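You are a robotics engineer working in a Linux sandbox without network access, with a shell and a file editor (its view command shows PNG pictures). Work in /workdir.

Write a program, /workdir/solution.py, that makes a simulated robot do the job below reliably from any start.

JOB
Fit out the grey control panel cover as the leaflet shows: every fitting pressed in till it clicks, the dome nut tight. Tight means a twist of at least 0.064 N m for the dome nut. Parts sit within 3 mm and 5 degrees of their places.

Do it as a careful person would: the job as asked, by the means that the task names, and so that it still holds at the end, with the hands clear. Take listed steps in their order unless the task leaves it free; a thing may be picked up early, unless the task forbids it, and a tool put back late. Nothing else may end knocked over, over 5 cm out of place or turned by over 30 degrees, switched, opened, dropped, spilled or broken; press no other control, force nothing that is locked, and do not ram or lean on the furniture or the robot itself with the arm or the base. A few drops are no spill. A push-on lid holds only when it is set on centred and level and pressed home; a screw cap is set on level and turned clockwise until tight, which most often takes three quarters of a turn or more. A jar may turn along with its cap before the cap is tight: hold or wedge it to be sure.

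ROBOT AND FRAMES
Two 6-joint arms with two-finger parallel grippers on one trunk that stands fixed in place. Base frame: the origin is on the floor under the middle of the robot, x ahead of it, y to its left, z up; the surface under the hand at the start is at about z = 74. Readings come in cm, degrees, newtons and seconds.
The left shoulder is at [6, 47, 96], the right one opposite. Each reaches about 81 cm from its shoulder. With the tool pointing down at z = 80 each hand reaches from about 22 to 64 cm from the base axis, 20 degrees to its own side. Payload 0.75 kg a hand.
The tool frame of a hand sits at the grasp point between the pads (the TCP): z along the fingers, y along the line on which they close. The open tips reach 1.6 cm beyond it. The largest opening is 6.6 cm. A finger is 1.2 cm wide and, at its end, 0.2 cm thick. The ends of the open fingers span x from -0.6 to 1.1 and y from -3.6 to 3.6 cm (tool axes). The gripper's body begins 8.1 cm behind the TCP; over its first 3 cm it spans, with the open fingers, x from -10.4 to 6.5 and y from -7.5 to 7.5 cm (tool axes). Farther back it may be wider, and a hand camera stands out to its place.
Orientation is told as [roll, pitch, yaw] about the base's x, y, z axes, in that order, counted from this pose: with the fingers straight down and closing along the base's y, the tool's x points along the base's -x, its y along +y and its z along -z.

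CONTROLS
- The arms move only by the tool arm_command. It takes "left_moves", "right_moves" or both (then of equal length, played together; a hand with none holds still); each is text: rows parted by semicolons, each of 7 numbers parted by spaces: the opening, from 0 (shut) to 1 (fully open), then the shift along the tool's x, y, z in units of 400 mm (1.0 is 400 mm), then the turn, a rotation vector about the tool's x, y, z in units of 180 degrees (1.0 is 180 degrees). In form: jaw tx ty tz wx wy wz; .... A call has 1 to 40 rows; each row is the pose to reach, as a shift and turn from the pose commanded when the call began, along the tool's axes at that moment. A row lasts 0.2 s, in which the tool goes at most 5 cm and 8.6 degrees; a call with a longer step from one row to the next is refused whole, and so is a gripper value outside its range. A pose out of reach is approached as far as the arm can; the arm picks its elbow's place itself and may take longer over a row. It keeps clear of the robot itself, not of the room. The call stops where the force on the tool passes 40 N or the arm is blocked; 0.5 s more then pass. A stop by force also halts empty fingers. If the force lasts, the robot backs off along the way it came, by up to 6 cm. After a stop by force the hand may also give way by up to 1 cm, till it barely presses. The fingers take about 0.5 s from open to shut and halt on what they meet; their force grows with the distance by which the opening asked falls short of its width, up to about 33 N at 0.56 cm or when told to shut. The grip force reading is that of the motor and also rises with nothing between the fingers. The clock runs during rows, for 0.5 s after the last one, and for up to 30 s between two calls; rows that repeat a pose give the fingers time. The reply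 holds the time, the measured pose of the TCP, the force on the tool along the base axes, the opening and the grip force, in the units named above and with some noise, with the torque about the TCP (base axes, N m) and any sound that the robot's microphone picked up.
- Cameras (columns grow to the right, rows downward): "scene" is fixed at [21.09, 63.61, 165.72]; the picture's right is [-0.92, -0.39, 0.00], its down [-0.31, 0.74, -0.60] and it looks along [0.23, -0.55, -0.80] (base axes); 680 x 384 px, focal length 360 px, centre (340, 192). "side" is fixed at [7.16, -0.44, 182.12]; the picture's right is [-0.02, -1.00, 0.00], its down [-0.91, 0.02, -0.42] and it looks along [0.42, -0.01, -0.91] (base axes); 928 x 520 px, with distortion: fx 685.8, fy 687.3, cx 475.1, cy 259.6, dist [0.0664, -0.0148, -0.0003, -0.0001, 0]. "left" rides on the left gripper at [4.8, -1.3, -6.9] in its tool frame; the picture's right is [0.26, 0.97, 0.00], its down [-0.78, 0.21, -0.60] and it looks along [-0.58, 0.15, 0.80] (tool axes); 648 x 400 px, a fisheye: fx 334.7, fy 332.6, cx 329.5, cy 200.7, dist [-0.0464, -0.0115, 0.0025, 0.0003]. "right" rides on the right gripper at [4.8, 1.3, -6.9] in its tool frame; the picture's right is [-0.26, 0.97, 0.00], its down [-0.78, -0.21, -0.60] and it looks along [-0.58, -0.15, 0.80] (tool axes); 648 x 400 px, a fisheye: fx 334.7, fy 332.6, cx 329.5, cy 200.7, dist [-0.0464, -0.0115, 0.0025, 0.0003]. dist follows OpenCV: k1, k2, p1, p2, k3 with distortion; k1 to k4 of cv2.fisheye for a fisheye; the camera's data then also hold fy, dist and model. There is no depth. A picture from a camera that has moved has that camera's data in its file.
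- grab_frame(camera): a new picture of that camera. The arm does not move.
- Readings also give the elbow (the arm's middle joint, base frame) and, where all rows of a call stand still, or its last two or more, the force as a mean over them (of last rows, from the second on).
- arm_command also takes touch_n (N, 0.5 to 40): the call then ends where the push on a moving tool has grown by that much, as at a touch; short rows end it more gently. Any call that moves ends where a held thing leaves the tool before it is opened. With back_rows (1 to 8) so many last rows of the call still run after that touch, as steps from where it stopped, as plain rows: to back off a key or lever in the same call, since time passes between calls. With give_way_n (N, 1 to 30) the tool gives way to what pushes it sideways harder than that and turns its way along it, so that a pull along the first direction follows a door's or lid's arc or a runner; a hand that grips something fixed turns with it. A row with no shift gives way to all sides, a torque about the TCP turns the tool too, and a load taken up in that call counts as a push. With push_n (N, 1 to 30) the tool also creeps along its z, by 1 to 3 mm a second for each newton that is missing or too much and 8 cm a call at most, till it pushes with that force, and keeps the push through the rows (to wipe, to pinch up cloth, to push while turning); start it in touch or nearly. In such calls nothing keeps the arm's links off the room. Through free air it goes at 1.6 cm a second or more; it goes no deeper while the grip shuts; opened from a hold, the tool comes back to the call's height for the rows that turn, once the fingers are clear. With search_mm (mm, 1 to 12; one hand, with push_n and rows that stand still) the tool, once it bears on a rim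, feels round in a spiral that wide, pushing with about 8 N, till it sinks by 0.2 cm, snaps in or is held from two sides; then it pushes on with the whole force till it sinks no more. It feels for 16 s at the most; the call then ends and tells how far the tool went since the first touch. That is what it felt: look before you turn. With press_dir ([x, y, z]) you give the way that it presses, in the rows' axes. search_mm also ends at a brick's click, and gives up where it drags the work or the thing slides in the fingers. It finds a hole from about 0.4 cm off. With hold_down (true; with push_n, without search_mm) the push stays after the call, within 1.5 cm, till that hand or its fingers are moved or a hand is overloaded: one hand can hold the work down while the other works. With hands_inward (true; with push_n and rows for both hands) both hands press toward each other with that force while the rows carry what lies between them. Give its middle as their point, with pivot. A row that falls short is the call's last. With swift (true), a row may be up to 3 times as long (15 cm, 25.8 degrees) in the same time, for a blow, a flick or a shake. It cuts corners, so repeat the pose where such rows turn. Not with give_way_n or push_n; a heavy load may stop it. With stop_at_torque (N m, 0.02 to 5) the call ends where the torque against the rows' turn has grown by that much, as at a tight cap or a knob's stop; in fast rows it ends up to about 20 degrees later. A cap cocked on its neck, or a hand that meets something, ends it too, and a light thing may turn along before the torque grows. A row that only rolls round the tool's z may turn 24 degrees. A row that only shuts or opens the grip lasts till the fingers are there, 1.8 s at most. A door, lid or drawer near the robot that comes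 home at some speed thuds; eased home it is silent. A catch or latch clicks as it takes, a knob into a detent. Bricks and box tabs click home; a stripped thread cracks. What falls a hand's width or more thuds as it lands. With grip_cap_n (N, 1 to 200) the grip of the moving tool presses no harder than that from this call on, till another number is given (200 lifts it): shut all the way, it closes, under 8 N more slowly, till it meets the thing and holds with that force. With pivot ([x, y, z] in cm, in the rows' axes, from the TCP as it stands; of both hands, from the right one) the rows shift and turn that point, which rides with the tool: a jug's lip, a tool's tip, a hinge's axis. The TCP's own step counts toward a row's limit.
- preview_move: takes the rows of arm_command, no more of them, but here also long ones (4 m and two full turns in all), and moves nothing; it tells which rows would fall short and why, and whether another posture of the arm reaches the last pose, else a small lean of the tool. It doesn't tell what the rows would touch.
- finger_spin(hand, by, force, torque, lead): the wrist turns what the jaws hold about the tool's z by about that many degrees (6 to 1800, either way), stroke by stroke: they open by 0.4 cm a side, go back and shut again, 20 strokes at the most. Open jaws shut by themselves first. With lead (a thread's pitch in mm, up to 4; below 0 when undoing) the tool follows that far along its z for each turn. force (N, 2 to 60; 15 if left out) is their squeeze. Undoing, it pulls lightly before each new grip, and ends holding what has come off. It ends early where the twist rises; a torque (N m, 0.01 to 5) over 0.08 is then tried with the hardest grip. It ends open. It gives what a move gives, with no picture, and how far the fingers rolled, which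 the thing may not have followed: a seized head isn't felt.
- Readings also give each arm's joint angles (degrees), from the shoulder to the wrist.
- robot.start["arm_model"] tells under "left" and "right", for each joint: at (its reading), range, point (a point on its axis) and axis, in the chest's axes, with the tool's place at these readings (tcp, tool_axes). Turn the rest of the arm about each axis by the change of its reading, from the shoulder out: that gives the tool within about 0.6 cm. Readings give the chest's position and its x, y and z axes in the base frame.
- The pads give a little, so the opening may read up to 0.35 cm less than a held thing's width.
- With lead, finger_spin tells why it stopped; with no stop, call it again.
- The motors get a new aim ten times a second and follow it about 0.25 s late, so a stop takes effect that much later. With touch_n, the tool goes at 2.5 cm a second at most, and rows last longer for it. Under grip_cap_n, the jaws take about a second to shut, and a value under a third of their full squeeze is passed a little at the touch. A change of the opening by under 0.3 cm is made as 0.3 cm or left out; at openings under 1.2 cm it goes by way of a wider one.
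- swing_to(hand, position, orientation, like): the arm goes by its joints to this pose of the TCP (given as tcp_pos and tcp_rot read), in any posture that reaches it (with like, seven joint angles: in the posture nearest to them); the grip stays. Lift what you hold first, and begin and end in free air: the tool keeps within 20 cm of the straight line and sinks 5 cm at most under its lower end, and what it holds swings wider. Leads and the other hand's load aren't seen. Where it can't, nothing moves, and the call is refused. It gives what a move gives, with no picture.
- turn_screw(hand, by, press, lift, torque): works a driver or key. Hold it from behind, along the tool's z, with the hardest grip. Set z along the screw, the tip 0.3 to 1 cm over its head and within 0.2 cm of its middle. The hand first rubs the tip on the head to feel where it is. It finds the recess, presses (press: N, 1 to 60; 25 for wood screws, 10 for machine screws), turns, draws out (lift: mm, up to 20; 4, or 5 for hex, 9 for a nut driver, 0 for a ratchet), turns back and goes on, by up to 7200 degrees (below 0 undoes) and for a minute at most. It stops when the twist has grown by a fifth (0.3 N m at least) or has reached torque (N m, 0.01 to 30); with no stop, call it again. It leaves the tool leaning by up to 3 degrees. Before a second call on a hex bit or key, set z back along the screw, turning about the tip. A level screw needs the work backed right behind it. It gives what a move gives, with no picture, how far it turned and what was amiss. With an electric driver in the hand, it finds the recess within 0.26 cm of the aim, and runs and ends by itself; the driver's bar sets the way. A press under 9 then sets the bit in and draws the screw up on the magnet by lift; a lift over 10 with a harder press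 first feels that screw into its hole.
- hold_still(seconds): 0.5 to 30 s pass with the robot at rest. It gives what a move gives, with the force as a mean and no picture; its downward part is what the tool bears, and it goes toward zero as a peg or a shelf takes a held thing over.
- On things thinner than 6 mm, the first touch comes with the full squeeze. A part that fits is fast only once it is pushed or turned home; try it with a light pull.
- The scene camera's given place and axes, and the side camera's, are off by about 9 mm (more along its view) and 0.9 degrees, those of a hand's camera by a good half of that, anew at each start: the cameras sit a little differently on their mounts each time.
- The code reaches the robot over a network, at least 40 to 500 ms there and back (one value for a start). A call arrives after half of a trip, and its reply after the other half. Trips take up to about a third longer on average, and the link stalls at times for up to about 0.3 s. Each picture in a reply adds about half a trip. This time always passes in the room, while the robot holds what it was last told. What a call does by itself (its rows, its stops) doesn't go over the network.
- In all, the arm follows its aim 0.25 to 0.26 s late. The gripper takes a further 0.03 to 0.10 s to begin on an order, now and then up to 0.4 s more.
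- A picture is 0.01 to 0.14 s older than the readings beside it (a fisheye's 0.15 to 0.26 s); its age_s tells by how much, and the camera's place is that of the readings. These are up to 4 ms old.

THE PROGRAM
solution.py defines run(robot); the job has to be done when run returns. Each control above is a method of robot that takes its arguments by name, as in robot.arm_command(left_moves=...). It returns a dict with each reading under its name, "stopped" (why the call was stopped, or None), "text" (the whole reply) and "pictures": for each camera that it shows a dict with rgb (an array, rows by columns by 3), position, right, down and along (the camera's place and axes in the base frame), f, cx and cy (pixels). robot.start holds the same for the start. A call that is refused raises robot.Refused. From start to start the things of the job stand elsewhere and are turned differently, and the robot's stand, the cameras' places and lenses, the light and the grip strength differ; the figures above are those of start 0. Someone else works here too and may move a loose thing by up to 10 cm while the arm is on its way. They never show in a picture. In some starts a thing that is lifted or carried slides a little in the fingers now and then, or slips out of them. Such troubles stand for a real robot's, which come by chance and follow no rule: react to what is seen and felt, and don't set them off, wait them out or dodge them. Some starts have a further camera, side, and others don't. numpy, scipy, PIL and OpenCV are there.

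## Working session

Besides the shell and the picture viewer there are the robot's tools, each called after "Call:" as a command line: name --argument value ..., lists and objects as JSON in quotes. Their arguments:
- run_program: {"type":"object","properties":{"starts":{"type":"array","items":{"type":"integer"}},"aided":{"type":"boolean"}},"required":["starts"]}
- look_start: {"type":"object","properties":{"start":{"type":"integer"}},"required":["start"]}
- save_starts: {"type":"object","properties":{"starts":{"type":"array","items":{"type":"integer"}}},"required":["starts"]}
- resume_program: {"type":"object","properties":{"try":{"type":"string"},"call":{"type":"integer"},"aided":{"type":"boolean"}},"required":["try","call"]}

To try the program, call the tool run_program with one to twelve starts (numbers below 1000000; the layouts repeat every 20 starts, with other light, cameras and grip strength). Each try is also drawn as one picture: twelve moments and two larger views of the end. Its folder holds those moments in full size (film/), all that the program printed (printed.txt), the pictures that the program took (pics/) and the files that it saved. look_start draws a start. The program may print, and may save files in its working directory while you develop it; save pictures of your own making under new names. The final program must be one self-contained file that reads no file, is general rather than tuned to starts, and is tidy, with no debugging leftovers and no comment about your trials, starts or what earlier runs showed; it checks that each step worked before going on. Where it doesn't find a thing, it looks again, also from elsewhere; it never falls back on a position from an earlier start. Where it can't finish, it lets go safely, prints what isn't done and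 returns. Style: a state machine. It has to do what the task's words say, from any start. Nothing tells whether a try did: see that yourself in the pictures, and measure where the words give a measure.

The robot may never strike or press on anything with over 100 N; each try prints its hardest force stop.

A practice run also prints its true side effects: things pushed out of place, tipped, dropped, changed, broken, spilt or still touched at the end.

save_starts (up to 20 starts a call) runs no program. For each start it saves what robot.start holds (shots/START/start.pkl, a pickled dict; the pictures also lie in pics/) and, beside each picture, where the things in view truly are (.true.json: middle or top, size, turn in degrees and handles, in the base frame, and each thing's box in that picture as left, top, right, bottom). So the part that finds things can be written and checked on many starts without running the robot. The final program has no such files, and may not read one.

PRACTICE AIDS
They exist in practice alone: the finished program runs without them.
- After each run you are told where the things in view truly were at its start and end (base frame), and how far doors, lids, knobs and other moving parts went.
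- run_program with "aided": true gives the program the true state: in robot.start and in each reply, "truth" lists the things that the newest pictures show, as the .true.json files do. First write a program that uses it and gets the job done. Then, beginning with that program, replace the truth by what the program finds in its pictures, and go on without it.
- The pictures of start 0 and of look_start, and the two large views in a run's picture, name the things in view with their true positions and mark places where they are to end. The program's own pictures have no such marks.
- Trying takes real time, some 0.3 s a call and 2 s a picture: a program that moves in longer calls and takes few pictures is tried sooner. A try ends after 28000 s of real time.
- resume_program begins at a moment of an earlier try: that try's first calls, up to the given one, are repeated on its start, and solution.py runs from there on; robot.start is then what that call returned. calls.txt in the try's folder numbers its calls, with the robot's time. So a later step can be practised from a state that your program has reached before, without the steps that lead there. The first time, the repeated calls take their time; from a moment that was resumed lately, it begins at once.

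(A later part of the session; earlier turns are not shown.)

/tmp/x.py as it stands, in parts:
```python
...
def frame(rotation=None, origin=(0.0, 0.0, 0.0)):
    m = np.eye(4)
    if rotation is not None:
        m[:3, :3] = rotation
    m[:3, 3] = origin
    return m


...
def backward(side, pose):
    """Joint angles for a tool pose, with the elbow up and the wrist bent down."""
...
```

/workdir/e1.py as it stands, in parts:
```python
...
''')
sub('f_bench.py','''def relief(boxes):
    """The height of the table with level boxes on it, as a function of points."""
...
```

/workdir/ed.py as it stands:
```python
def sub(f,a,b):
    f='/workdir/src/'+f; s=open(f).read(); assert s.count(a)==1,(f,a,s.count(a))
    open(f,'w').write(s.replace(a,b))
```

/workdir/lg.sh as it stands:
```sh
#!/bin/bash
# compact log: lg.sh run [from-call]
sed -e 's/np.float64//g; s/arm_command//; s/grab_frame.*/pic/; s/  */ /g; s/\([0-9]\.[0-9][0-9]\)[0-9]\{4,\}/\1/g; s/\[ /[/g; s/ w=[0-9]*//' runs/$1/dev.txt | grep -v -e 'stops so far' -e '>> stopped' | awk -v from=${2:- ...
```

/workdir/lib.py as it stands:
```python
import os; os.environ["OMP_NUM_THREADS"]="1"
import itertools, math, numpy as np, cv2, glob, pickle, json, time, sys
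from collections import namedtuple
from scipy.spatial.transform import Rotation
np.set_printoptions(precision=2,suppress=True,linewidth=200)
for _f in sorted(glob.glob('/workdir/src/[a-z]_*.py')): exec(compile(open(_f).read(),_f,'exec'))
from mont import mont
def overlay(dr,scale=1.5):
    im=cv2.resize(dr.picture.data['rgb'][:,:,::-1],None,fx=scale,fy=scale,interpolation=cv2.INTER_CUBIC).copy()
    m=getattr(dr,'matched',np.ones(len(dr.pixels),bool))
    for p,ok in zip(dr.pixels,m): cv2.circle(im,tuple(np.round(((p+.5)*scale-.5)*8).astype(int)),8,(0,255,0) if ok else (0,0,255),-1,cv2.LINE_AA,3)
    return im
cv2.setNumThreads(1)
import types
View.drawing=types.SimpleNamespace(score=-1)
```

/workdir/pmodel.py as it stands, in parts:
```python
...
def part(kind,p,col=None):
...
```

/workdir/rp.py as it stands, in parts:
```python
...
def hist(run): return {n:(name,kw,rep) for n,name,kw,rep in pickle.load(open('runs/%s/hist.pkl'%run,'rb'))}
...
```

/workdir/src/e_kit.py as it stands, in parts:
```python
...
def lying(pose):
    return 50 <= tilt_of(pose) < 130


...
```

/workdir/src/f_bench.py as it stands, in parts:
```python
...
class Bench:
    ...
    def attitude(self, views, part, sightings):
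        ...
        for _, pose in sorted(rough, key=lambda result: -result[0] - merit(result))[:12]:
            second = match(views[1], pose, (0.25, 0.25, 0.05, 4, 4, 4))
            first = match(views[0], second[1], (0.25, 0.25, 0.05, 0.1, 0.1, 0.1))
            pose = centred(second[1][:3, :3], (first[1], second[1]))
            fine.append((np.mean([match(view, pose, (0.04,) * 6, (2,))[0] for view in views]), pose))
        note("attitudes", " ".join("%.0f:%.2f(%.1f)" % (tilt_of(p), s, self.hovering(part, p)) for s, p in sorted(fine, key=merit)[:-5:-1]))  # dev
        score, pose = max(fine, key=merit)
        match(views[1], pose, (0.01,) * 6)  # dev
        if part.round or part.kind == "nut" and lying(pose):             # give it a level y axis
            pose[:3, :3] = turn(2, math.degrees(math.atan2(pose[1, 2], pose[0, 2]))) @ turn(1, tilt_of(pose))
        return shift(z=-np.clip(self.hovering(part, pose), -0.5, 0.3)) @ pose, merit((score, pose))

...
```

```bash
cd /workdir; python3 - <<'EOF'
from ed import sub
sub('f_bench.py','''        if part.round or part.kind == "nut" and lying(pose):             # give it a level y axis''','''        if lying(pose) and (part.round or part.kind == "nut"):           # give it a level y axis''')
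EOF
for r in 028_start118 032_start121 017_start10; do grep -B3 -A3 "out of reach" runs/$r/dev.txt | cut -c1-230; echo; done
```

```text
    part 0.74 off [ 0.   -0.01 -0.01 -0.17  0.02 -0.01]
    miss [ 0.17 -0.01  0.39  0.05 -0.64 -0.17]
#56 t=115.6 w=113 arm_command  r rows 4 p[30.97, -29.7, 79.54] F[0.9, 1.9, 4.2] w3.00 g0
      >> right hand out of reach, approached as far as the arm can: row 1 (row 1: the arm would meet the robot's body; short by 0.3 cm and 0.0 degrees)
#57 t=117.1 w=114 arm_command  r rows 3 p[31.15, -29.59, 79.08] F[-4.6, -5.2, 4.1] w3.00 g0
#58 t=118.1 w=115 arm_command  r rows 3 p[31.17, -29.56, 79.08] F[-4.4, -4.6, 3.7] w3.00 g0
      >> right hand out of reach, approached as far as the arm can: row 1 (row 1: the arm would meet the robot's body; short by 0.8 cm and 1.0 degrees)
    down [0.24 0.11 1.14]
    == grasp
#59 t=119.9 w=116 arm_command {'grip_cap_n': 200} r rows 2 p[31.17, -29.44, 79.09] F[-3.79, -2.79, 3.2] w0.00 g25
--
    part 0.80 off [-0.03 -0.01 -0.02 -0.16  0.02 -0.13]
    miss [-0.03  0.19  0.05  0.16  0.18  0.4 ]
#70 t=144.7 w=134 arm_command  r rows 4 p[30.63, -29.82, 79.36] F[-1.4, -0.3, 1.6] w3.00 g0
      >> right hand out of reach, approached as far as the arm can: row 2 (row 2: the arm would meet the robot's body; short by 0.8 cm and 0.0 degrees)
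#71 t=145.8 w=135 arm_command  r rows 3 p[30.5, -29.87, 79.27] F[-0.5, -1.4, 3.0] w3.00 g0
      >> right hand out of reach, approached as far as the arm can: row 2 (row 2: the arm would meet the robot's body; short by 0.6 cm and 0.0 degrees)
#72 t=147.1 w=135 arm_command  r rows 3 p[30.62, -29.78, 79.28] F[0.4, 1.0, 3.6] w3.00 g0
      >> right hand out of reach, approached as far as the arm can: row 2 (row 2: the arm would meet the robot's body; short by 0.5 cm and 0.0 degrees)
    down [-0.08  0.11  1.35]
    == grasp
#73 t=148.5 w=136 arm_command {'grip_cap_n': 200} r rows 2 p[30.51, -29.79, 79.21] F[0.5, -0.24, 2.36] w0.00 g26
--
    part 0.78 off [-0.01 -0.01 -0.02 -0.11  0.03 -0.09]
    miss [-0.08 -0.01  0.03 -0.23  0.05  0.47]
#84 t=174.2 w=154 arm_command  r rows 4 p[30.61, -29.79, 79.43] F[-0.5, 2.3, 3.2] w3.00 g0
      >> right hand out of reach, approached as far as the arm can: row 2 (row 2: the arm would meet the robot's body; short by 0.8 cm and 0.0 degrees)
#85 t=175.5 w=155 arm_command  r rows 3 p[30.59, -29.86, 79.35] F[1.7, 2.3, 3.1] w3.00 g0
      >> right hand out of reach, approached as far as the arm can: row 2 (row 2: the arm would meet the robot's body; short by 0.6 cm and 0.0 degrees)
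#86 t=176.7 w=155 arm_command  r rows 3 p[30.54, -29.9, 79.3] F[1.8, 2.6, 1.6] w3.00 g0
      >> right hand out of reach, approached as far as the arm can: row 2 (row 2: the arm would meet the robot's body; short by 0.6 cm and 0.0 degrees)
    down [-0.18 -0.01  1.37]
    == grasp
#87 t=178.1 w=156 arm_command {'grip_cap_n': 200} r rows 2 p[30.48, -29.93, 79.29] F[1.16, 1.19, 0.82] w0.00 g26
--
    part 0.78 off [-0.01  0.   -0.03 -0.13  0.02 -0.13]
    miss [-0.05 -0.02 -0.06 -0.01  0.14  0.11]
#98 t=202.9 w=176 arm_command  r rows 3 p[30.73, -29.86, 79.42] F[0.9, 1.9, 3.3] w2.97 g0
      >> right hand out of reach, approached as far as the arm can: row 1 (row 1: the arm would meet the robot's body; short by 0.5 cm and 0.0 degrees)
#99 t=204.2 w=179 arm_command  r rows 3 p[30.51, -29.84, 79.33] F[1.2, 1.3, 0.6] w2.97 g0
      >> right hand out of reach, approached as far as the arm can: row 2 (row 2: the arm would meet the robot's body; short by 0.7 cm and 0.0 degrees)
#100 t=205.5 w=180 arm_command  r rows 3 p[30.47, -29.92, 79.26] F[0.1, 1.0, 1.8] w2.97 g0
      >> right hand out of reach, approached as far as the arm can: row 2 (row 2: the arm would meet the robot's body; short by 0.5 cm and 0.0 degrees)
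    down [-0.27 -0.05  1.34]
    == grasp
#101 t=206.9 w=181 arm_command {'grip_cap_n': 200} r rows 2 p[30.48, -29.92, 79.26] F[-0.21, 0.73, 1.71] w0.00 g26
--
    part 0.74 off [-0.02  0.   -0.02 -0.08 -0.   -0.08]
    miss [-0.07  0.05  0.   -0.23  0.18  0.57]
#112 t=232.0 w=198 arm_command  r rows 4 p[30.7, -29.81, 79.48] F[1.3, 1.8, 4.1] w3.00 g0
      >> right hand out of reach, approached as far as the arm can: row 2 (row 2: the arm would meet the robot's body; short by 1.0 cm and 0.0 degrees)
#113 t=233.2 w=200 arm_command  r rows 3 p[30.67, -29.87, 79.46] F[1.2, 1.5, 2.5] w3.00 g0
      >> right hand out of reach, approached as far as the arm can: row 2 (row 2: the arm would meet the robot's body; short by 0.6 cm and 0.0 degrees)
#114 t=234.5 w=200 arm_command  r rows 3 p[30.65, -29.88, 79.41] F[1.1, 1.2, 4.2] w3.00 g0
      >> right hand out of reach, approached as far as the arm can: row 2 (row 2: the arm would meet the robot's body; short by 0.6 cm and 0.0 degrees)
    down [-0.04 -0.02  1.5 ]
    == grasp
#115 t=235.9 w=201 arm_command {'grip_cap_n': 200} r rows 2 p[30.55, -29.76, 79.33] F[0.29, 1.64, 1.64] w0.00 g26
--
    part 0.80 off [-0.   -0.   -0.02 -0.09 -0.01 -0.09]
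    miss [-0.07  0.06 -0.1  -0.19  0.52  0.29]
#126 t=261.5 w=220 arm_command  r rows 4 p[30.73, -29.82, 79.47] F[1.2, 1.2, 3.3] w2.97 g0
      >> right hand out of reach, approached as far as the arm can: row 1 (row 1: the arm would meet the robot's body; short by 0.6 cm and 0.0 degrees)
#127 t=262.7 w=221 arm_command  r rows 3 p[30.72, -29.81, 79.41] F[0.7, 1.4, 4.1] w2.97 g0
      >> right hand out of reach, approached as far as the arm can: row 2 (row 2: the arm would meet the robot's body; short by 0.6 cm and 0.0 degrees)
#128 t=264.0 w=222 arm_command  r rows 3 p[30.53, -29.83, 79.37] F[0.5, 0.4, 3.5] w2.97 g0
      >> right hand out of reach, approached as far as the arm can: row 2 (row 2: the arm would meet the robot's body; short by 0.6 cm and 0.0 degrees)
    down [-0.23  0.05  1.44]
    == grasp
#129 t=265.4 w=222 arm_command {'grip_cap_n': 200} r rows 2 p[30.45, -29.87, 79.2] F[-1.03, -1.88, 2.05] w0.00 g26
--
    part 0.65 off [ 0.   -0.   -0.01 -0.09 -0.02 -0.13]
    miss [-0.14 -0.02 -0.17 -0.2   0.49  0.62]
#140 t=290.2 w=239 arm_command  r rows 3 p[30.63, -29.89, 79.43] F[0.0, 2.4, 2.7] w3.00 g0
      >> right hand out of reach, approached as far as the arm can: row 1 (row 1: the arm would meet the robot's body; short by 0.6 cm and 0.0 degrees)
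#141 t=291.4 w=240 arm_command  r rows 3 p[30.62, -29.9, 79.39] F[0.1, 2.5, 2.7] w3.00 g0
      >> right hand out of reach, approached as far as the arm can: row 2 (row 2: the arm would meet the robot's body; short by 0.6 cm and 0.0 degrees)
#142 t=292.6 w=241 arm_command  r rows 3 p[30.6, -29.93, 79.36] F[1.0, 1.4, -0.4] w3.00 g0
      >> right hand out of reach, approached as far as the arm can: row 2 (row 2: the arm would meet the robot's body; short by 0.7 cm and 0.0 degrees)
    down [-0.16 -0.06  1.42]
    == grasp
#143 t=294.1 w=242 arm_command {'grip_cap_n': 200} r rows 2 p[30.48, -29.97, 79.31] F[-0.37, -1.72, 1.56] w0.00 g26
--
    == approach
#185 t=380.5 w=314 arm_command  r rows 40 p[31.67, 3.75, 87.03] F[5.5, 13.1, -4.4] w6.57 g0
#186 t=383.5 w=315 arm_command  r rows 13 p[30.87, 3.71, 80.26] F[-0.1, 0.3, 3.1] w6.57 g0
      >> right hand out of reach, approached as far as the arm can: row 11 (row 11: the arm would meet the robot's body; short by 1.4 cm and 0.0 degrees)
#187 t=384.6 w=316 arm_command  r rows 1 p[30.86, 3.7, 80.23] F[-0.15, 0.01, 3.64] w6.57 g0
#188 t=384.6 w=318 grab_frame {'camera': 'right'}
    part 0.99 off [-0.15 -0.06 -0.   -0.    0.   -0.15]
    miss [ 0.07 -0.09  1.47 -0.15 -0.08  0.21]
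#189 t=386.5 w=319 arm_command  r rows 4 p[30.8, 3.67, 80.06] F[-0.1, -0.5, 3.4] w6.57 g0
      >> right hand out of reach, approached as far as the arm can: row 2 (row 2: the arm would meet the robot's body; short by 0.5 cm and 0.0 degrees)
#190 t=387.6 w=319 arm_command  r rows 1 p[30.79, 3.66, 80.03] F[-0.31, -0.83, 3.62] w6.57 g0
#191 t=387.6 w=322 grab_frame {'camera': 'right'}
    part 0.76 off [ 0.11 -0.04  0.    0.   -0.   -0.16]
--
    part 0.78 off [ 0.12 -0.06  0.    0.   -0.   -0.19]
    miss [ 0.05 -0.17  0.72 -0.14  0.01  0.17]
#195 t=392.6 w=327 arm_command  r rows 3 p[31.06, 3.85, 79.53] F[-4.1, -12.2, 2.3] w6.57 g0
      >> right hand out of reach, approached as far as the arm can: row 2 (row 2: the arm would meet the robot's body; short by 0.4 cm and 0.0 degrees)
#196 t=393.6 w=327 arm_command  r rows 4 p[31.06, 3.88, 79.54] F[-3.5, -11.3, 2.8] w6.57 g0
      >> right hand out of reach, approached as far as the arm can: row 1 (row 1: the arm would meet the robot's body; short by 0.4 cm and 0.0 degrees)
#197 t=395.1 w=328 arm_command  r rows 4 p[31.04, 3.8, 79.5] F[-2.5, -6.0, 3.6] w6.57 g0
      >> right hand out of reach, approached as far as the arm can: row 3 (row 3: the arm would meet the robot's body; short by 1.2 cm and 0.0 degrees)
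#198 t=396.2 w=328 arm_command  r rows 4 p[31.0, 3.86, 79.53] F[-0.8, -1.8, 0.6] w6.57 g0
      >> right hand out of reach, approached as far as the arm can: row 2 (row 2: the arm would meet the robot's body; short by 0.4 cm and 0.0 degrees)
    down [-0.01 -0.08  2.77]
    == grasp
#199 t=397.9 w=329 arm_command {'grip_cap_n': 200} r rows 2 p[30.98, 3.96, 79.56] F[0.41, -0.9, 0.6] w0.00 g26
--
    PLAN grille right 14.3 Grasp(heading=0, lean=30, tip=(0, 0, 0.44999999999999996), width=5.6, cost=0.84) 
    == approach
#207 t=421.5 w=346 arm_command  r rows 40 p[30.88, 3.71, 80.19] F[1.1, 2.5, 5.3] w6.57 g0
      >> right hand out of reach, approached as far as the arm can: row 39 (row 39: the arm would meet the robot's body; short by 1.4 cm and 0.0 degrees)
#208 t=422.5 w=347 arm_command  r rows 1 p[30.87, 3.69, 80.15] F[1.18, 2.16, 4.02] w6.57 g0
#209 t=423.5 w=347 arm_command  r rows 1 p[30.83, 3.67, 80.12] F[0.57, 1.96, 4.1] w6.57 g0
#210 t=423.5 w=349 grab_frame {'camera': 'right'}
    part 0.99 off [-0.03 -0.08 -0.01 -0.    0.   -0.1 ]
    miss [ 0.07 -0.12  1.36 -0.46  0.11 -0.04]
#211 t=425.3 w=350 arm_command  r rows 4 p[30.81, 3.65, 80.07] F[0.8, 1.2, 4.3] w6.57 g0
      >> right hand out of reach, approached as far as the arm can: row 2 (row 2: the arm would meet the robot's body; short by 0.6 cm and 0.0 degrees)
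#212 t=426.2 w=350 arm_command  r rows 1 p[30.81, 3.64, 80.03] F[0.49, 0.86, 3.68] w6.57 g0
#213 t=426.2 w=352 grab_frame {'camera': 'right'}
    part 0.99 off [-0.02 -0.09 -0.01 -0.    0.   -0.18]
    miss [ 0.04 -0.15  1.27 -0.59  0.15 -0.01]
#214 t=428.3 w=353 arm_command  r rows 4 p[30.8, 3.65, 79.99] F[2.0, 1.9, 3.9] w6.57 g0
      >> right hand out of reach, approached as far as the arm can: row 3 (row 3: the arm would meet the robot's body; short by 0.5 cm and 0.0 degrees)
#215 t=429.3 w=353 arm_command  r rows 1 p[30.81, 3.62, 79.99] F[0.59, 2.12, 3.61] w6.57 g0
#216 t=429.3 w=356 grab_frame {'camera': 'right'}
    part 0.99 off [-0.01 -0.1  -0.01 -0.    0.   -0.13]
    miss [ 0.03 -0.16  1.23 -0.59  0.14  0.04]
#217 t=431.3 w=357 arm_command  r rows 4 p[30.79, 3.59, 79.94] F[1.1, 2.6, 3.0] w6.57 g0
      >> right hand out of reach, approached as far as the arm can: row 3 (row 3: the arm would meet the robot's body; short by 0.5 cm and 0.0 degrees)
#218 t=432.5 w=357 arm_command  r rows 5 p[30.77, 3.56, 79.9] F[0.5, 2.0, 3.1] w6.57 g0
      >> right hand out of reach, approached as far as the arm can: row 2 (row 2: the arm would meet the robot's body; short by 0.8 cm and 0.0 degrees)
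#219 t=433.9 w=359 arm_command  r rows 5 p[30.73, 3.4, 79.76] F[-1.0, -0.3, 2.3] w6.57 g0
      >> right hand out of reach, approached as far as the arm can: row 3 (row 3: the arm would meet the robot's body; short by 0.5 cm and 0.0 degrees)
#220 t=435.4 w=360 arm_command  r rows 5 p[30.58, 3.37, 79.65] F[0.4, 0.3, 2.7] w6.57 g0
      >> right hand out of reach, approached as far as the arm can: row 3 (row 3: the arm would meet the robot's body; short by 0.5 cm and 0.0 degrees)
    down [-0.24 -0.42  2.88]
    == grasp
#221 t=437.1 w=360 arm_command {'grip_cap_n': 200} r rows 2 p[30.72, 3.43, 79.72] F[0.82, 3.07, 1.66] w0.00 g26
--
    PLAN grille right 14.3 Grasp(heading=0, lean=30, tip=(0, 0, 0.44999999999999996), width=5.6, cost=0.84) 
    == approach
#229 t=461.0 w=376 arm_command  r rows 40 p[30.53, 3.48, 80.33] F[0.4, 4.2, 3.3] w6.60 g0
      >> right hand out of reach, approached as far as the arm can: row 39 (row 39: the arm would meet the robot's body; short by 1.3 cm and 0.0 degrees)
#230 t=462.1 w=377 arm_command  r rows 1 p[30.46, 3.47, 80.22] F[0.55, 3.75, 2.75] w6.60 g0
#231 t=463.1 w=378 arm_command  r rows 1 p[30.45, 3.44, 80.19] F[0.81, 3.48, 2.31] w6.60 g0
#232 t=463.1 w=379 grab_frame {'camera': 'right'}
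    part 0.77 off [ 0.56 -0.02  0.    0.    0.   -0.34]
    miss [-0.55 -0.5   1.43 -0.21 -0.04  0.5 ]
#233 t=465.3 w=380 arm_command  r rows 5 p[30.92, 3.94, 79.49] F[-4.9, -9.1, 4.1] w6.60 g0
      >> right hand out of reach, approached as far as the arm can: row 4 (row 4: the arm would meet the robot's body; short by 0.3 cm and 0.0 degrees)
#234 t=466.5 w=381 arm_command  r rows 1 p[30.93, 3.96, 79.5] F[-3.6, -9.93, 4.1] w6.60 g0
#235 t=466.5 w=382 grab_frame {'camera': 'right'}
    part 0.76 off [ 0.54 -0.06  0.    0.   -0.   -0.33]
--
    part 0.78 off [ 0.56 -0.05  0.    0.   -0.   -0.3 ]
    miss [-0.01  0.12  0.79  0.17 -0.16  0.3 ]
#239 t=471.3 w=387 arm_command  r rows 3 p[31.02, 4.11, 79.57] F[-0.8, -1.0, 3.8] w6.60 g0
      >> right hand out of reach, approached as far as the arm can: row 2 (row 2: the arm would meet the robot's body; short by 0.5 cm and 0.0 degrees)
#240 t=472.4 w=387 arm_command  r rows 4 p[31.02, 4.11, 79.56] F[-1.8, -1.1, 2.5] w6.60 g0
      >> right hand out of reach, approached as far as the arm can: row 1 (row 1: the arm would meet the robot's body; short by 0.6 cm and 0.0 degrees)
#241 t=473.6 w=388 arm_command  r rows 4 p[31.01, 4.08, 79.52] F[2.4, 5.7, 0.4] w6.60 g0
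      >> right hand out of reach, approached as far as the arm can: row 2 (row 2: the arm would meet the robot's body; short by 0.3 cm and 0.0 degrees)
#242 t=475.0 w=389 arm_command  r rows 4 p[30.97, 4.02, 79.46] F[-1.3, -3.4, 0.3] w6.60 g0
      >> right hand out of reach, approached as far as the arm can: row 3 (row 3: the arm would meet the robot's body; short by 1.1 cm and 0.0 degrees)
    down [-0.03  0.09  2.7 ]
    == grasp
#243 t=476.7 w=390 arm_command {'grip_cap_n': 200} r rows 2 p[30.97, 4.01, 79.45] F[0.57, 1.68, 0.45] w0.00 g26
--
    PLAN grille right 14.3 Grasp(heading=0, lean=30, tip=(0, 0, 0.44999999999999996), width=5.6, cost=0.84) 
    == approach
#251 t=501.0 w=407 arm_command  r rows 40 p[30.67, 3.76, 80.31] F[1.1, 2.3, 4.3] w6.57 g0
      >> right hand out of reach, approached as far as the arm can: row 39 (row 39: the arm would meet the robot's body; short by 1.4 cm and 0.0 degrees)
#252 t=502.0 w=408 arm_command  r rows 1 p[30.66, 3.74, 80.28] F[0.87, 2.41, 4.21] w6.57 g0
#253 t=503.0 w=408 arm_command  r rows 1 p[30.64, 3.77, 80.23] F[0.9, 1.75, 3.95] w6.57 g0
#254 t=503.0 w=410 grab_frame {'camera': 'right'}
    part 0.99 off [-0.01 -0.01 -0.   -0.    0.   -0.29]
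    miss [-0.1  -0.03  1.47 -0.03 -0.13  0.29]
#255 t=505.1 w=412 arm_command  r rows 4 p[30.59, 3.88, 79.68] F[-5.3, -11.2, 3.5] w6.57 g0
< truncated lines 184-207 >
...right 14.3 Grasp(heading=0, lean=30, tip=(0, 0, 0.44999999999999996), width=5.6, cost=0.84) 
    == approach
#273 t=540.9 w=440 arm_command  r rows 40 p[30.83, 3.79, 80.21] F[0.9, 2.7, 3.4] w6.57 g0
      >> right hand out of reach, approached as far as the arm can: row 39 (row 39: the arm would meet the robot's body; short by 1.4 cm and 0.0 degrees)
#274 t=541.8 w=440 arm_command  r rows 1 p[30.82, 3.77, 80.18] F[1.01, 2.87, 4.21] w6.57 g0
#275 t=542.9 w=441 arm_command  r rows 1 p[30.81, 3.74, 80.18] F[0.78, 2.23, 3.93] w6.57 g0
#276 t=542.9 w=442 grab_frame {'camera': 'right'}
    part 0.99 off [ 0.01 -0.05 -0.   -0.    0.   -0.04]
    miss [ 0.05 -0.05  1.42 -0.14 -0.32 -0.11]
#277 t=544.7 w=443 arm_command  r rows 4 p[30.73, 3.75, 80.05] F[-0.5, 0.3, 3.4] w6.57 g0
      >> right hand out of reach, approached as far as the arm can: row 2 (row 2: the arm would meet the robot's body; short by 0.6 cm and 0.0 degrees)
#278 t=545.7 w=444 arm_command  r rows 1 p[30.72, 3.75, 80.03] F[-0.34, -0.52, 3.12] w6.57 g0
#279 t=545.7 w=446 grab_frame {'camera': 'right'}
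    part 0.99 off [ 0.01 -0.03 -0.01 -0.    0.   -0.04]
    miss [-0.04 -0.05  1.27 -0.24 -0.14  0.09]
#280 t=547.8 w=448 arm_command  r rows 4 p[30.67, 3.73, 79.98] F[-1.0, 0.0, 3.1] w6.57 g0
      >> right hand out of reach, approached as far as the arm can: row 3 (row 3: the arm would meet the robot's body; short by 0.5 cm and 0.0 degrees)
#281 t=548.9 w=448 arm_command  r rows 1 p[30.67, 3.72, 79.96] F[-0.39, -0.18, 3.64] w6.57 g0
#282 t=548.9 w=450 grab_frame {'camera': 'right'}
    part 0.99 off [ 0.01 -0.04 -0.   -0.    0.   -0.03]
    miss [-0.09 -0.06  1.2  -0.41 -0.01  0.24]
#283 t=551.0 w=451 arm_command  r rows 4 p[30.66, 3.55, 79.87] F[-1.3, -7.8, 3.4] w6.57 g0
      >> right hand out of reach, approached as far as the arm can: row 3 (row 3: the arm would meet the robot's body; short by 0.5 cm and 0.0 degrees)
#284 t=552.2 w=451 arm_command  r rows 5 p[30.66, 3.56, 79.86] F[-1.9, -7.4, 2.8] w6.57 g0
      >> right hand out of reach, approached as far as the arm can: row 2 (row 2: the arm would meet the robot's body; short by 0.8 cm and 0.0 degrees)
#285 t=553.6 w=452 arm_command  r rows 5 p[30.67, 3.46, 79.81] F[0.1, 1.5, 1.6] w6.57 g0
      >> right hand out of reach, approached as far as the arm can: row 3 (row 3: the arm would meet the robot's body; short by 0.5 cm and 0.0 degrees)
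#286 t=555.1 w=453 arm_command  r rows 5 p[30.51, 3.52, 79.73] F[0.0, -0.7, 2.9] w6.57 g0
      >> right hand out of reach, approached as far as the arm can: row 3 (row 3: the arm would meet the robot's body; short by 0.5 cm and 0.0 degrees)
    down [-0.29 -0.27  2.96]
    == grasp
#287 t=556.7 w=454 arm_command {'grip_cap_n': 200} r rows 2 p[30.55, 3.53, 79.73] F[-0.13, -0.27, 2.26] w0.00 g24
--
    PLAN grille right 14.3 Grasp(heading=0, lean=30, tip=(0, 0, 0.44999999999999996), width=5.6, cost=0.84) 
    == approach
#295 t=581.1 w=471 arm_command  r rows 40 p[30.51, 3.87, 80.31] F[-0.5, -0.8, 3.6] w6.57 g0
      >> right hand out of reach, approached as far as the arm can: row 39 (row 39: the arm would meet the robot's body; short by 1.3 cm and 0.0 degrees)
#296 t=582.2 w=472 arm_command  r rows 1 p[30.5, 3.86, 80.28] F[-0.09, 1.02, 3.83] w6.57 g0
#297 t=583.2 w=473 arm_command  r rows 1 p[30.51, 3.85, 80.25] F[-0.52, 0.64, 3.28] w6.57 g0
#298 t=583.2 w=475 grab_frame {'camera': 'right'}
    part 0.99 off [-0.01 -0.06 -0.   -0.    0.   -0.12]
    miss [-0.27  0.08  1.48 -0.31  0.21  0.51]
#299 t=585.1 w=476 arm_command  r rows 5 p[30.68, 3.79, 80.21] F[0.2, 3.0, 3.6] w6.57 g0
      >> right hand out of reach, approached as far as the arm can: row 2 (row 2: the arm would meet the robot's body; short by 0.4 cm and 0.0 degrees)
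#300 t=586.2 w=476 arm_command  r rows 1 p[30.67, 3.76, 80.18] F[0.35, 3.16, 3.59] w6.57 g0
#301 t=586.2 w=478 grab_frame {'camera': 'right'}
    part 0.99 off [-0.02 -0.08 -0.   -0.    0.   -0.14]
    miss [-0.1  -0.01  1.42 -0.32 -0.31  0.43]
#302 t=588.3 w=479 arm_command  r rows 4 p[30.58, 3.69, 79.93] F[-2.6, -5.1, 3.0] w6.57 g0
      >> right hand out of reach, approached as far as the arm can: row 3 (row 3: the arm would meet the robot's body; short by 0.4 cm and 0.0 degrees)
#303 t=589.3 w=480 arm_command  r rows 1 p[30.59, 3.69, 79.92] F[-2.36, -5.32, 3.18] w6.57 g0
#304 t=589.3 w=481 grab_frame {'camera': 'right'}
    part 0.99 off [-0.02 -0.07 -0.01 -0.    0.   -0.09]
    miss [-0.17 -0.09  1.16 -0.48 -0.06  0.39]
#305 t=591.6 w=482 arm_command  r rows 4 p[30.65, 3.76, 79.7] F[-3.8, -9.7, 3.8] w6.57 g0
#306 t=592.7 w=483 arm_command  r rows 4 p[30.66, 3.79, 79.69] F[-3.7, -10.8, 4.9] w6.57 g0
      >> right hand out of reach, approached as far as the arm can: row 1 (row 1: the arm would meet the robot's body; short by 0.8 cm and 1.0 degrees)
#307 t=593.9 w=483 arm_command  r rows 4 p[30.69, 3.87, 79.72] F[0.0, 0.8, 2.9] w6.57 g0
      >> right hand out of reach, approached as far as the arm can: row 2 (row 2: the arm would meet the robot's body; short by 0.4 cm and 0.0 degrees)
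#308 t=595.3 w=484 arm_command  r rows 4 p[30.68, 3.89, 79.71] F[-0.4, 0.8, 2.7] w6.57 g0
      >> right hand out of reach, approached as far as the arm can: row 3 (row 3: the arm would meet the robot's body; short by 1.2 cm and 0.0 degrees)
    down [-0.06  0.1   2.95]
    == grasp
#309 t=596.9 w=485 arm_command {'grip_cap_n': 200} r rows 2 p[30.63, 3.81, 79.67] F[-1.16, -1.9, 1.5] w0.00 g26
--
    PLAN grille right 14.3 Grasp(heading=0, lean=30, tip=(0, 0, 0.44999999999999996), width=5.6, cost=0.84) 
    == approach
#317 t=621.0 w=501 arm_command  r rows 40 p[30.77, 3.97, 80.09] F[0.9, 1.5, 3.5] w6.57 g0
      >> right hand out of reach, approached as far as the arm can: row 39 (row 39: the arm would meet the robot's body; short by 1.2 cm and 0.0 degrees)
#318 t=622.0 w=502 arm_command  r rows 1 p[30.76, 3.96, 80.06] F[-0.33, 0.6, 3.85] w6.57 g0
#319 t=623.0 w=503 arm_command  r rows 1 p[30.76, 3.95, 80.04] F[0.09, 0.63, 3.92] w6.57 g0
#320 t=623.0 w=504 grab_frame {'camera': 'right'}
    part 0.76 off [-0.03 -0.2   0.    0.   -0.   -0.03]
    miss [-0.27  0.02  1.27 -0.39  0.17  0.19]
#321 t=624.8 w=505 arm_command  r rows 4 p[30.76, 3.96, 79.99] F[0.0, 1.7, 4.4] w6.57 g0
      >> right hand out of reach, approached as far as the arm can: row 2 (row 2: the arm would meet the robot's body; short by 0.5 cm and 0.0 degrees)
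#322 t=625.8 w=506 arm_command  r rows 1 p[30.76, 3.95, 79.96] F[-0.02, 1.26, 3.46] w6.57 g0
#323 t=625.8 w=508 grab_frame {'camera': 'right'}
    part 0.78 off [-0.02 -0.19  0.    0.   -0.    0.01]
    miss [-0.27  0.    1.19 -0.39  0.16  0.25]
#324 t=627.9 w=509 arm_command  r rows 4 p[30.74, 3.93, 79.93] F[-0.4, -2.3, 2.5] w6.57 g0
      >> right hand out of reach, approached as far as the arm can: row 3 (row 3: the arm would meet the robot's body; short by 0.5 cm and 0.0 degrees)
#325 t=628.9 w=509 arm_command  r rows 1 p[30.74, 3.92, 79.91] F[-0.85, -1.33, 3.02] w6.57 g0
#326 t=628.9 w=511 grab_frame {'camera': 'right'}
    part 0.77 off [-0.02 -0.18  0.    0.   -0.    0.03]
    miss [-0.28 -0.04  1.14 -0.39  0.15  0.22]
#327 t=631.2 w=513 arm_command  r rows 4 p[30.77, 3.91, 79.83] F[-2.5, -4.2, 3.7] w6.57 g0
      >> right hand out of reach, approached as far as the arm can: row 3 (row 3: the arm would meet the robot's body; short by 0.3 cm and 0.0 degrees)
#328 t=632.4 w=513 arm_command  r rows 3 p[30.91, 4.0, 79.8] F[-1.3, -2.8, 3.0] w6.57 g0
      >> right hand out of reach, approached as far as the arm can: row 2 (row 2: the arm would meet the robot's body; short by 0.8 cm and 0.0 degrees)
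#329 t=633.6 w=514 arm_command  r rows 5 p[30.91, 4.01, 79.79] F[-1.6, -5.6, 2.0] w6.57 g0
      >> right hand out of reach, approached as far as the arm can: row 2 (row 2: the arm would meet the robot's body; short by 0.6 cm and 0.0 degrees)
#330 t=635.1 w=515 arm_command  r rows 5 p[30.91, 3.98, 79.78] F[-0.9, -3.5, 2.9] w6.57 g0
      >> right hand out of reach, approached as far as the arm can: row 3 (row 3: the arm would meet the robot's body; short by 0.5 cm and 0.0 degrees)
#331 t=636.6 w=516 arm_command  r rows 5 p[30.92, 4.0, 79.78] F[1.5, 4.8, 1.1] w6.57 g0
      >> right hand out of reach, approached as far as the arm can: row 3 (row 3: the arm would meet the robot's body; short by 0.5 cm and 0.0 degrees)
    down [-0.06  0.02  3.02]
    == grasp
#332 t=638.2 w=516 arm_command {'grip_cap_n': 200} r rows 2 p[30.89, 3.96, 79.72] F[-0.31, -0.83, 2.25] w0.00 g25
--
    == push
    PUSH left 4.5 Grasp(heading=140, lean=-35, tip=array([ 0.38, -0.32,  0.99]), width=1.6, cost=0.0)
#1102 t=2288.2 w=2242 arm_command  l rows 36 p[56.08, 10.5, 87.99] F[-1.7, 2.3, 2.3] w1.59 g0
      >> left hand out of reach, approached as far as the arm can: row 1 (row 1: the arm is stretched; short by 0.9 cm and 1.0 degrees)
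      >> stops so far: 2, the hardest at 48 N
#1103 t=2290.8 w=2244 arm_command  l rows 40 p[54.17, 10.8, 88.57] F[18.8, -12.9, -2.6] w1.59 g0
      >> left hand out of reach, approached as far as the arm can: row 8 (row 8: joint 6 at its end (1 is at the shoulder); short by 0.5 cm and 7.0 degrees)
      >> stops so far: 2, the hardest at 48 N
#1104 t=2296.5 w=2247 arm_command  l rows 26 p[55.76, 10.64, 86.9] F[-4.2, 3.5, 1.9] w1.59 g0
      >> left hand out of reach, approached as far as the arm can: row 24 (row 24: joint 2 at its end (1 is at the shoulder); short by 0.8 cm and 2.0 degrees)
      >> stops so far: 2, the hardest at 48 N
    above [-2.86  4.61  3.77]
#1105 t=2299.2 w=2248 arm_command  l rows 40 p[53.06, 11.16, 87.48] F[8.3, -5.5, -4.3] w1.59 g0
      >> left hand out of reach, approached as far as the arm can: row 9 (row 9: joint 6 at its end (1 is at the shoulder); short by 0.7 cm and 9.0 degrees)
      >> stops so far: 2, the hardest at 48 N
#1106 t=2305.9 w=2252 arm_command  l rows 40 p[53.83, 11.11, 88.64] F[-4.3, 2.6, -1.7] w1.59 g0
      >> left hand out of reach, approached as far as the arm can: row 29 (row 29: the arm is stretched; short by 0.3 cm and 1.0 degrees)
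      >> stops so far: 2, the hardest at 48 N
#1107 t=2310.0 w=2254 arm_command  l rows 40 p[53.75, 11.24, 88.4] F[-1.6, 2.5, 2.7] w1.59 g0
      >> left hand out of reach, approached as far as the arm can: row 16 (row 16: the arm is stretched; short by 0.3 cm and 1.0 degrees)
      >> stops so far: 2, the hardest at 48 N
#1108 t=2316.9 w=2257 arm_command  l rows 40 p[54.27, 11.36, 87.4] F[-3.8, 2.2, -1.8] w1.59 g0
      >> left hand out of reach, approached as far as the arm can: row 30 (row 30: the arm is stretched; short by 0.3 cm and 1.0 degrees)
      >> stops so far: 2, the hardest at 48 N
#1109 t=2325.9 w=2262 arm_command  l rows 40 p[54.74, 11.5, 85.96] F[19.0, -15.1, -2.0] w1.59 g0
      >> stops so far: 2, the hardest at 48 N
--
#1116 t=2349.8 w=2277 arm_command  l rows 3 p[55.78, 10.06, 83.4] F[15.1, -12.3, -2.1] w1.59 g0
      >> stops so far: 2, the hardest at 48 N
#1117 t=2353.4 w=2279 arm_command  l rows 16 p[51.72, 10.49, 86.9] F[22.3, -15.7, -1.3] w1.59 g0
      >> left hand out of reach, approached as far as the arm can: row 14 (row 14: joint 6 at its end (1 is at the shoulder); short by 0.6 cm and 2.0 degrees)
      >> stops so far: 2, the hardest at 48 N
    RESULT pushed window False
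    == inspect
--
#1121 t=2356.0 w=2285 grab_frame {'camera': 'side'}
    RESULT seek window cover [58.35  5.45 80.51]
#1122 t=2358.1 w=2286 arm_command  l rows 40 p[51.64, 10.58, 86.99] F[22.2, -14.3, -0.4] w6.57 g0
      >> left hand out of reach, approached as far as the arm can: row 1 (row 1: joint 6 at its end (1 is at the shoulder); short by 0.4 cm and 6.0 degrees)
      >> stops so far: 2, the hardest at 48 N
#1123 t=2360.1 w=2287 arm_command  l rows 6 p[51.81, 10.41, 85.8] F[14.58, -9.45, 0.17] w6.57 g0
      >> stops so far: 2, the hardest at 48 N
--
      >> stops so far: 2, the hardest at 48 N
#1125 t=2361.1 w=2289 grab_frame {'camera': 'left'}
#1126 t=2364.3 w=2292 arm_command  l rows 40 p[51.71, 10.54, 84.92] F[21.5, -14.3, -3.8] w6.57 g0
      >> left hand out of reach, approached as far as the arm can: row 2 (row 2: joint 6 at its end (1 is at the shoulder); short by 0.2 cm and 6.0 degrees)
      >> stops so far: 2, the hardest at 48 N
#1127 t=2366.9 w=2294 arm_command  l rows 17 p[51.38, 7.51, 89.01] F[-3.5, 3.4, 1.0] w6.57 g0
      >> left hand out of reach, approached as far as the arm can: row 9 (row 9: the arm is stretched; short by 0.6 cm and 4.0 degrees)
      >> stops so far: 2, the hardest at 48 N
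#1128 t=2368.0 w=2295 arm_command  l rows 1 p[51.36, 7.5, 89.0] F[-3.82, 2.22, 1.66] w6.57 g0
      >> stops so far: 2, the hardest at 48 N
--
#1130 t=2368.0 w=2300 grab_frame {'camera': 'side'}
    RESULT GIVE UP window None 6.57
#1131 t=2371.2 w=2301 arm_command  l rows 5 p[51.7, 7.32, 87.09] F[5.6, -4.2, -4.7] w6.57 g0
      >> left hand out of reach, approached as far as the arm can: row 3 (row 3: the arm is stretched; short by 0.6 cm and 7.0 degrees)
      >> stops so far: 2, the hardest at 48 N
#1132 t=2372.5 w=2302 arm_command  l rows 2 p[51.69, 7.33, 86.91] F[6.95, -5.3, -4.3] w6.57 g0
      >> stops so far: 2, the hardest at 48 N

#84 t=192.7 w=191 arm_command  r rows 6 p[60.19, -9.75, 81.55] F[10.3, 8.3, 9.6] w1.57 g33
    home [-0.09  0.28  0.57  0.59 -1.21  0.06] [10.3  8.3  9.6]
#85 t=193.9 w=192 arm_command  r rows 4 p[60.18, -9.77, 81.55] F[5.0, 3.8, 11.0] w1.57 g33
      >> right hand out of reach, approached as far as the arm can: row 2 (row 2: joint 2 at its end (1 is at the shoulder); short by 1.0 cm and 2.0 degrees)
    force 12 [60.53 -9.27 80.07] [ 5.   3.8 11. ]
#86 t=195.5 w=194 arm_command  r rows 4 p[60.12, -9.81, 81.52] F[-8.1, -6.4, 14.0] w1.57 g33
    force 18 [60.46 -9.3  80.03] [-8.1 -6.4 14. ]
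--
#1143 t=2431.4 w=2105 arm_command  r rows 15 p[31.37, 4.29, 77.33] F[-9.8, -21.1, 2.1] w3.04 g33
      >> stops so far: 20, the hardest at 40 N
#1144 t=2433.3 w=2106 arm_command  r rows 10 p[31.28, 4.36, 77.19] F[-2.2, -4.3, 2.6] w3.04 g33
      >> right hand out of reach, approached as far as the arm can: row 5 (row 5: joint 2 at its end (1 is at the shoulder); short by 0.3 cm and 0.0 degrees)
      >> stops so far: 20, the hardest at 40 N
    stood [ 0.08 -0.22  0.4  -0.14 -0.41 -0.1 ]
#1145 t=2434.5 w=2107 arm_command  r rows 2 p[31.06, 3.91, 76.74] F[11.0, 26.8, -4.5] w3.04 g33

#580 t=1412.1 w=1408 arm_command  r rows 40 p[62.85, -31.6, 77.42] F[-23.2, -6.4, 6.0] w0.00 g26
      >> stops so far: 2, the hardest at 41 N
#581 t=1415.0 w=1411 arm_command  r rows 12 p[64.59, -31.14, 78.43] F[-36.4, -10.0, 7.5] w0.00 g25
      >> right hand out of reach, approached as far as the arm can: row 10 (row 10: joint 2 at its end (1 is at the shoulder); short by 0.4 cm and 0.0 degrees)
      >> stops so far: 2, the hardest at 41 N
    drawn [8.74 2.25 1.37] for [ 8.64  2.21 -0.  ] [-36.4 -10.    7.5]
#582 t=1416.5 w=1412 arm_command  r rows 3 p[63.89, -31.34, 77.48] F[28.1, 7.3, -4.9] w0.00 g26
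```

```bash
cd /workdir; grep -l "stretched" runs/028_start118/dev.txt runs/032_start121/dev.txt; W=170 ./lg.sh 028_start118 1092 1103 | grep -v "out of reach" | head -40; python3 - <<'EOF'
from rp import *
h=hist('028_start118')
for n in range(1096,1106):
    r=h[n][2]
    if 'left_joint angles' in r:
        axes = Rotation.from_euler("xyz", r["left_tcp_rot"], degrees=True).as_matrix() @ DOWN
        print(n,r['left_joint angles'],backward('left',frame(axes,r['left_tcp_pos'])))
EOF
```

```text
runs/028_start118/dev.txt
#1092 t=2265.7 pic
 find cover 0.76 [56.61 33.85 76.32 -13.68 48.3 -24.66 76.26 25.54 53.28 5.36 79.5 -1.9 ]
#1093 t=2272.2 l rows 24 p[57.69, 10.65, 85.19] F[-5.05, 2.51, 1.71] w4.11 g33
 == aim
#1094 t=2273.2 l rows 1 p[57.78, 10.6, 85.4] F[-3.25, 1.55, 1.9] w4.11 g33
#1095 t=2273.2 pic
 held 0.97 [0.07 0. -0.08 -0.41 11.57 0.95]
 cover 0.68 surprise 4.1
 vs survey [-0.03 0.05 0.31 0.19 0.3 0.39] change [0.19 -0.68 0.32]
#1096 t=2277.1 l rows 12 p[55.41, 10.8, 84.16] F[2.4, -1.1, -0.2] w4.11 g33
 == insert
#1097 t=2280.7 l rows 14 p[55.83, 10.65, 83.3] F[7.7, -5.0, 5.4] w4.11 g33
 peck [0. 0.] landed [-2.4 1.73 0.82 -0.42 -0.82 -0.07] depth 0.53 Fz 5
 == press
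#1098 t=2282.7 l rows 6 p[55.93, 10.59, 83.28] F[-0.6, 0.2, 4.6] w4.08 g33
 home [-2.29 1.65 0.83 -0.91 -1.07 -0.04] [-0.6 0.2 4.6]
 == release
#1099 t=2284.0 l rows 2 p[56.08, 10.52, 84.08] F[-6.4, 5.2, 1.5] w4.08 g32
#1100 t=2285.2 l rows 2 p[56.11, 10.51, 84.11] F[-5.73, 4.21, 1.98] w5.10 g0
#1101 t=2286.6 l rows 3 p[55.94, 10.62, 87.18] F[-1.0, 1.7, 0.4] w5.10 g0
 RESULT window False 1 []
 == push
 PUSH left 4.5 Grasp(heading=140, lean=-35, tip=array([0.38, -0.32, 0.99]), width=1.6, cost=0.0)
#1102 t=2288.2 l rows 36 p[56.08, 10.5, 87.99] F[-1.7, 2.3, 2.3] w1.59 g0
#1103 t=2290.8 l rows 40 p[54.17, 10.8, 88.57] F[18.8, -12.9, -2.6] w1.59 g0
1096 [35.6, 69.8, 0.0, 13.9, 1.8, 92.8, 129.3] [ -35.65  -10.51    5.73   -1.78   91.26 -129.29]
1097 [35.5, 69.6, 0.0, 15.9, 1.8, 89.9, 128.6] [ -35.55   -9.74    5.88   -1.72   89.29 -128.69]
1098 [35.4, 68.7, 0.0, 17.8, 2.0, 88.5, 128.5] [ -35.45  -10.5     7.47   -2.     88.   -128.48]
1099 [35.4, 69.4, 0.0, 15.0, 2.0, 90.2, 128.4] [ -35.43  -10.38    5.73   -1.98   89.26 -128.43]
1100 [35.4, 70.1, 0.0, 13.5, 1.9, 90.8, 128.4] [ -35.46  -10.41    5.73   -1.86   89.13 -128.46]
1101 [35.5, 67.5, 0.0, 12.8, 1.9, 93.3, 129.0] [ -35.45  -13.32    5.73   -1.92   91.19 -128.88]
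1102 [35.5, 67.1, 0.0, 12.2, 1.9, 93.4, 129.0] [ -35.46  -14.06    5.73   -1.94   91.   -128.96]
1103 [33.1, 58.6, 0.0, 28.5, 11.6, 88.6, 175.1] [ -33.08  -20.08   17.07  -11.67   88.85 -175.17]
1104 [36.6, 67.4, 0.0, 13.6, -1.4, 93.2, 124.6] [ -36.63  -13.07    5.73    1.47   91.55 -124.72]
1105 [34.1, 59.9, 0.0, 27.6, 9.4, 91.9, 175.0] [ -34.14  -18.92   16.5    -9.39   91.96 -174.99]
```

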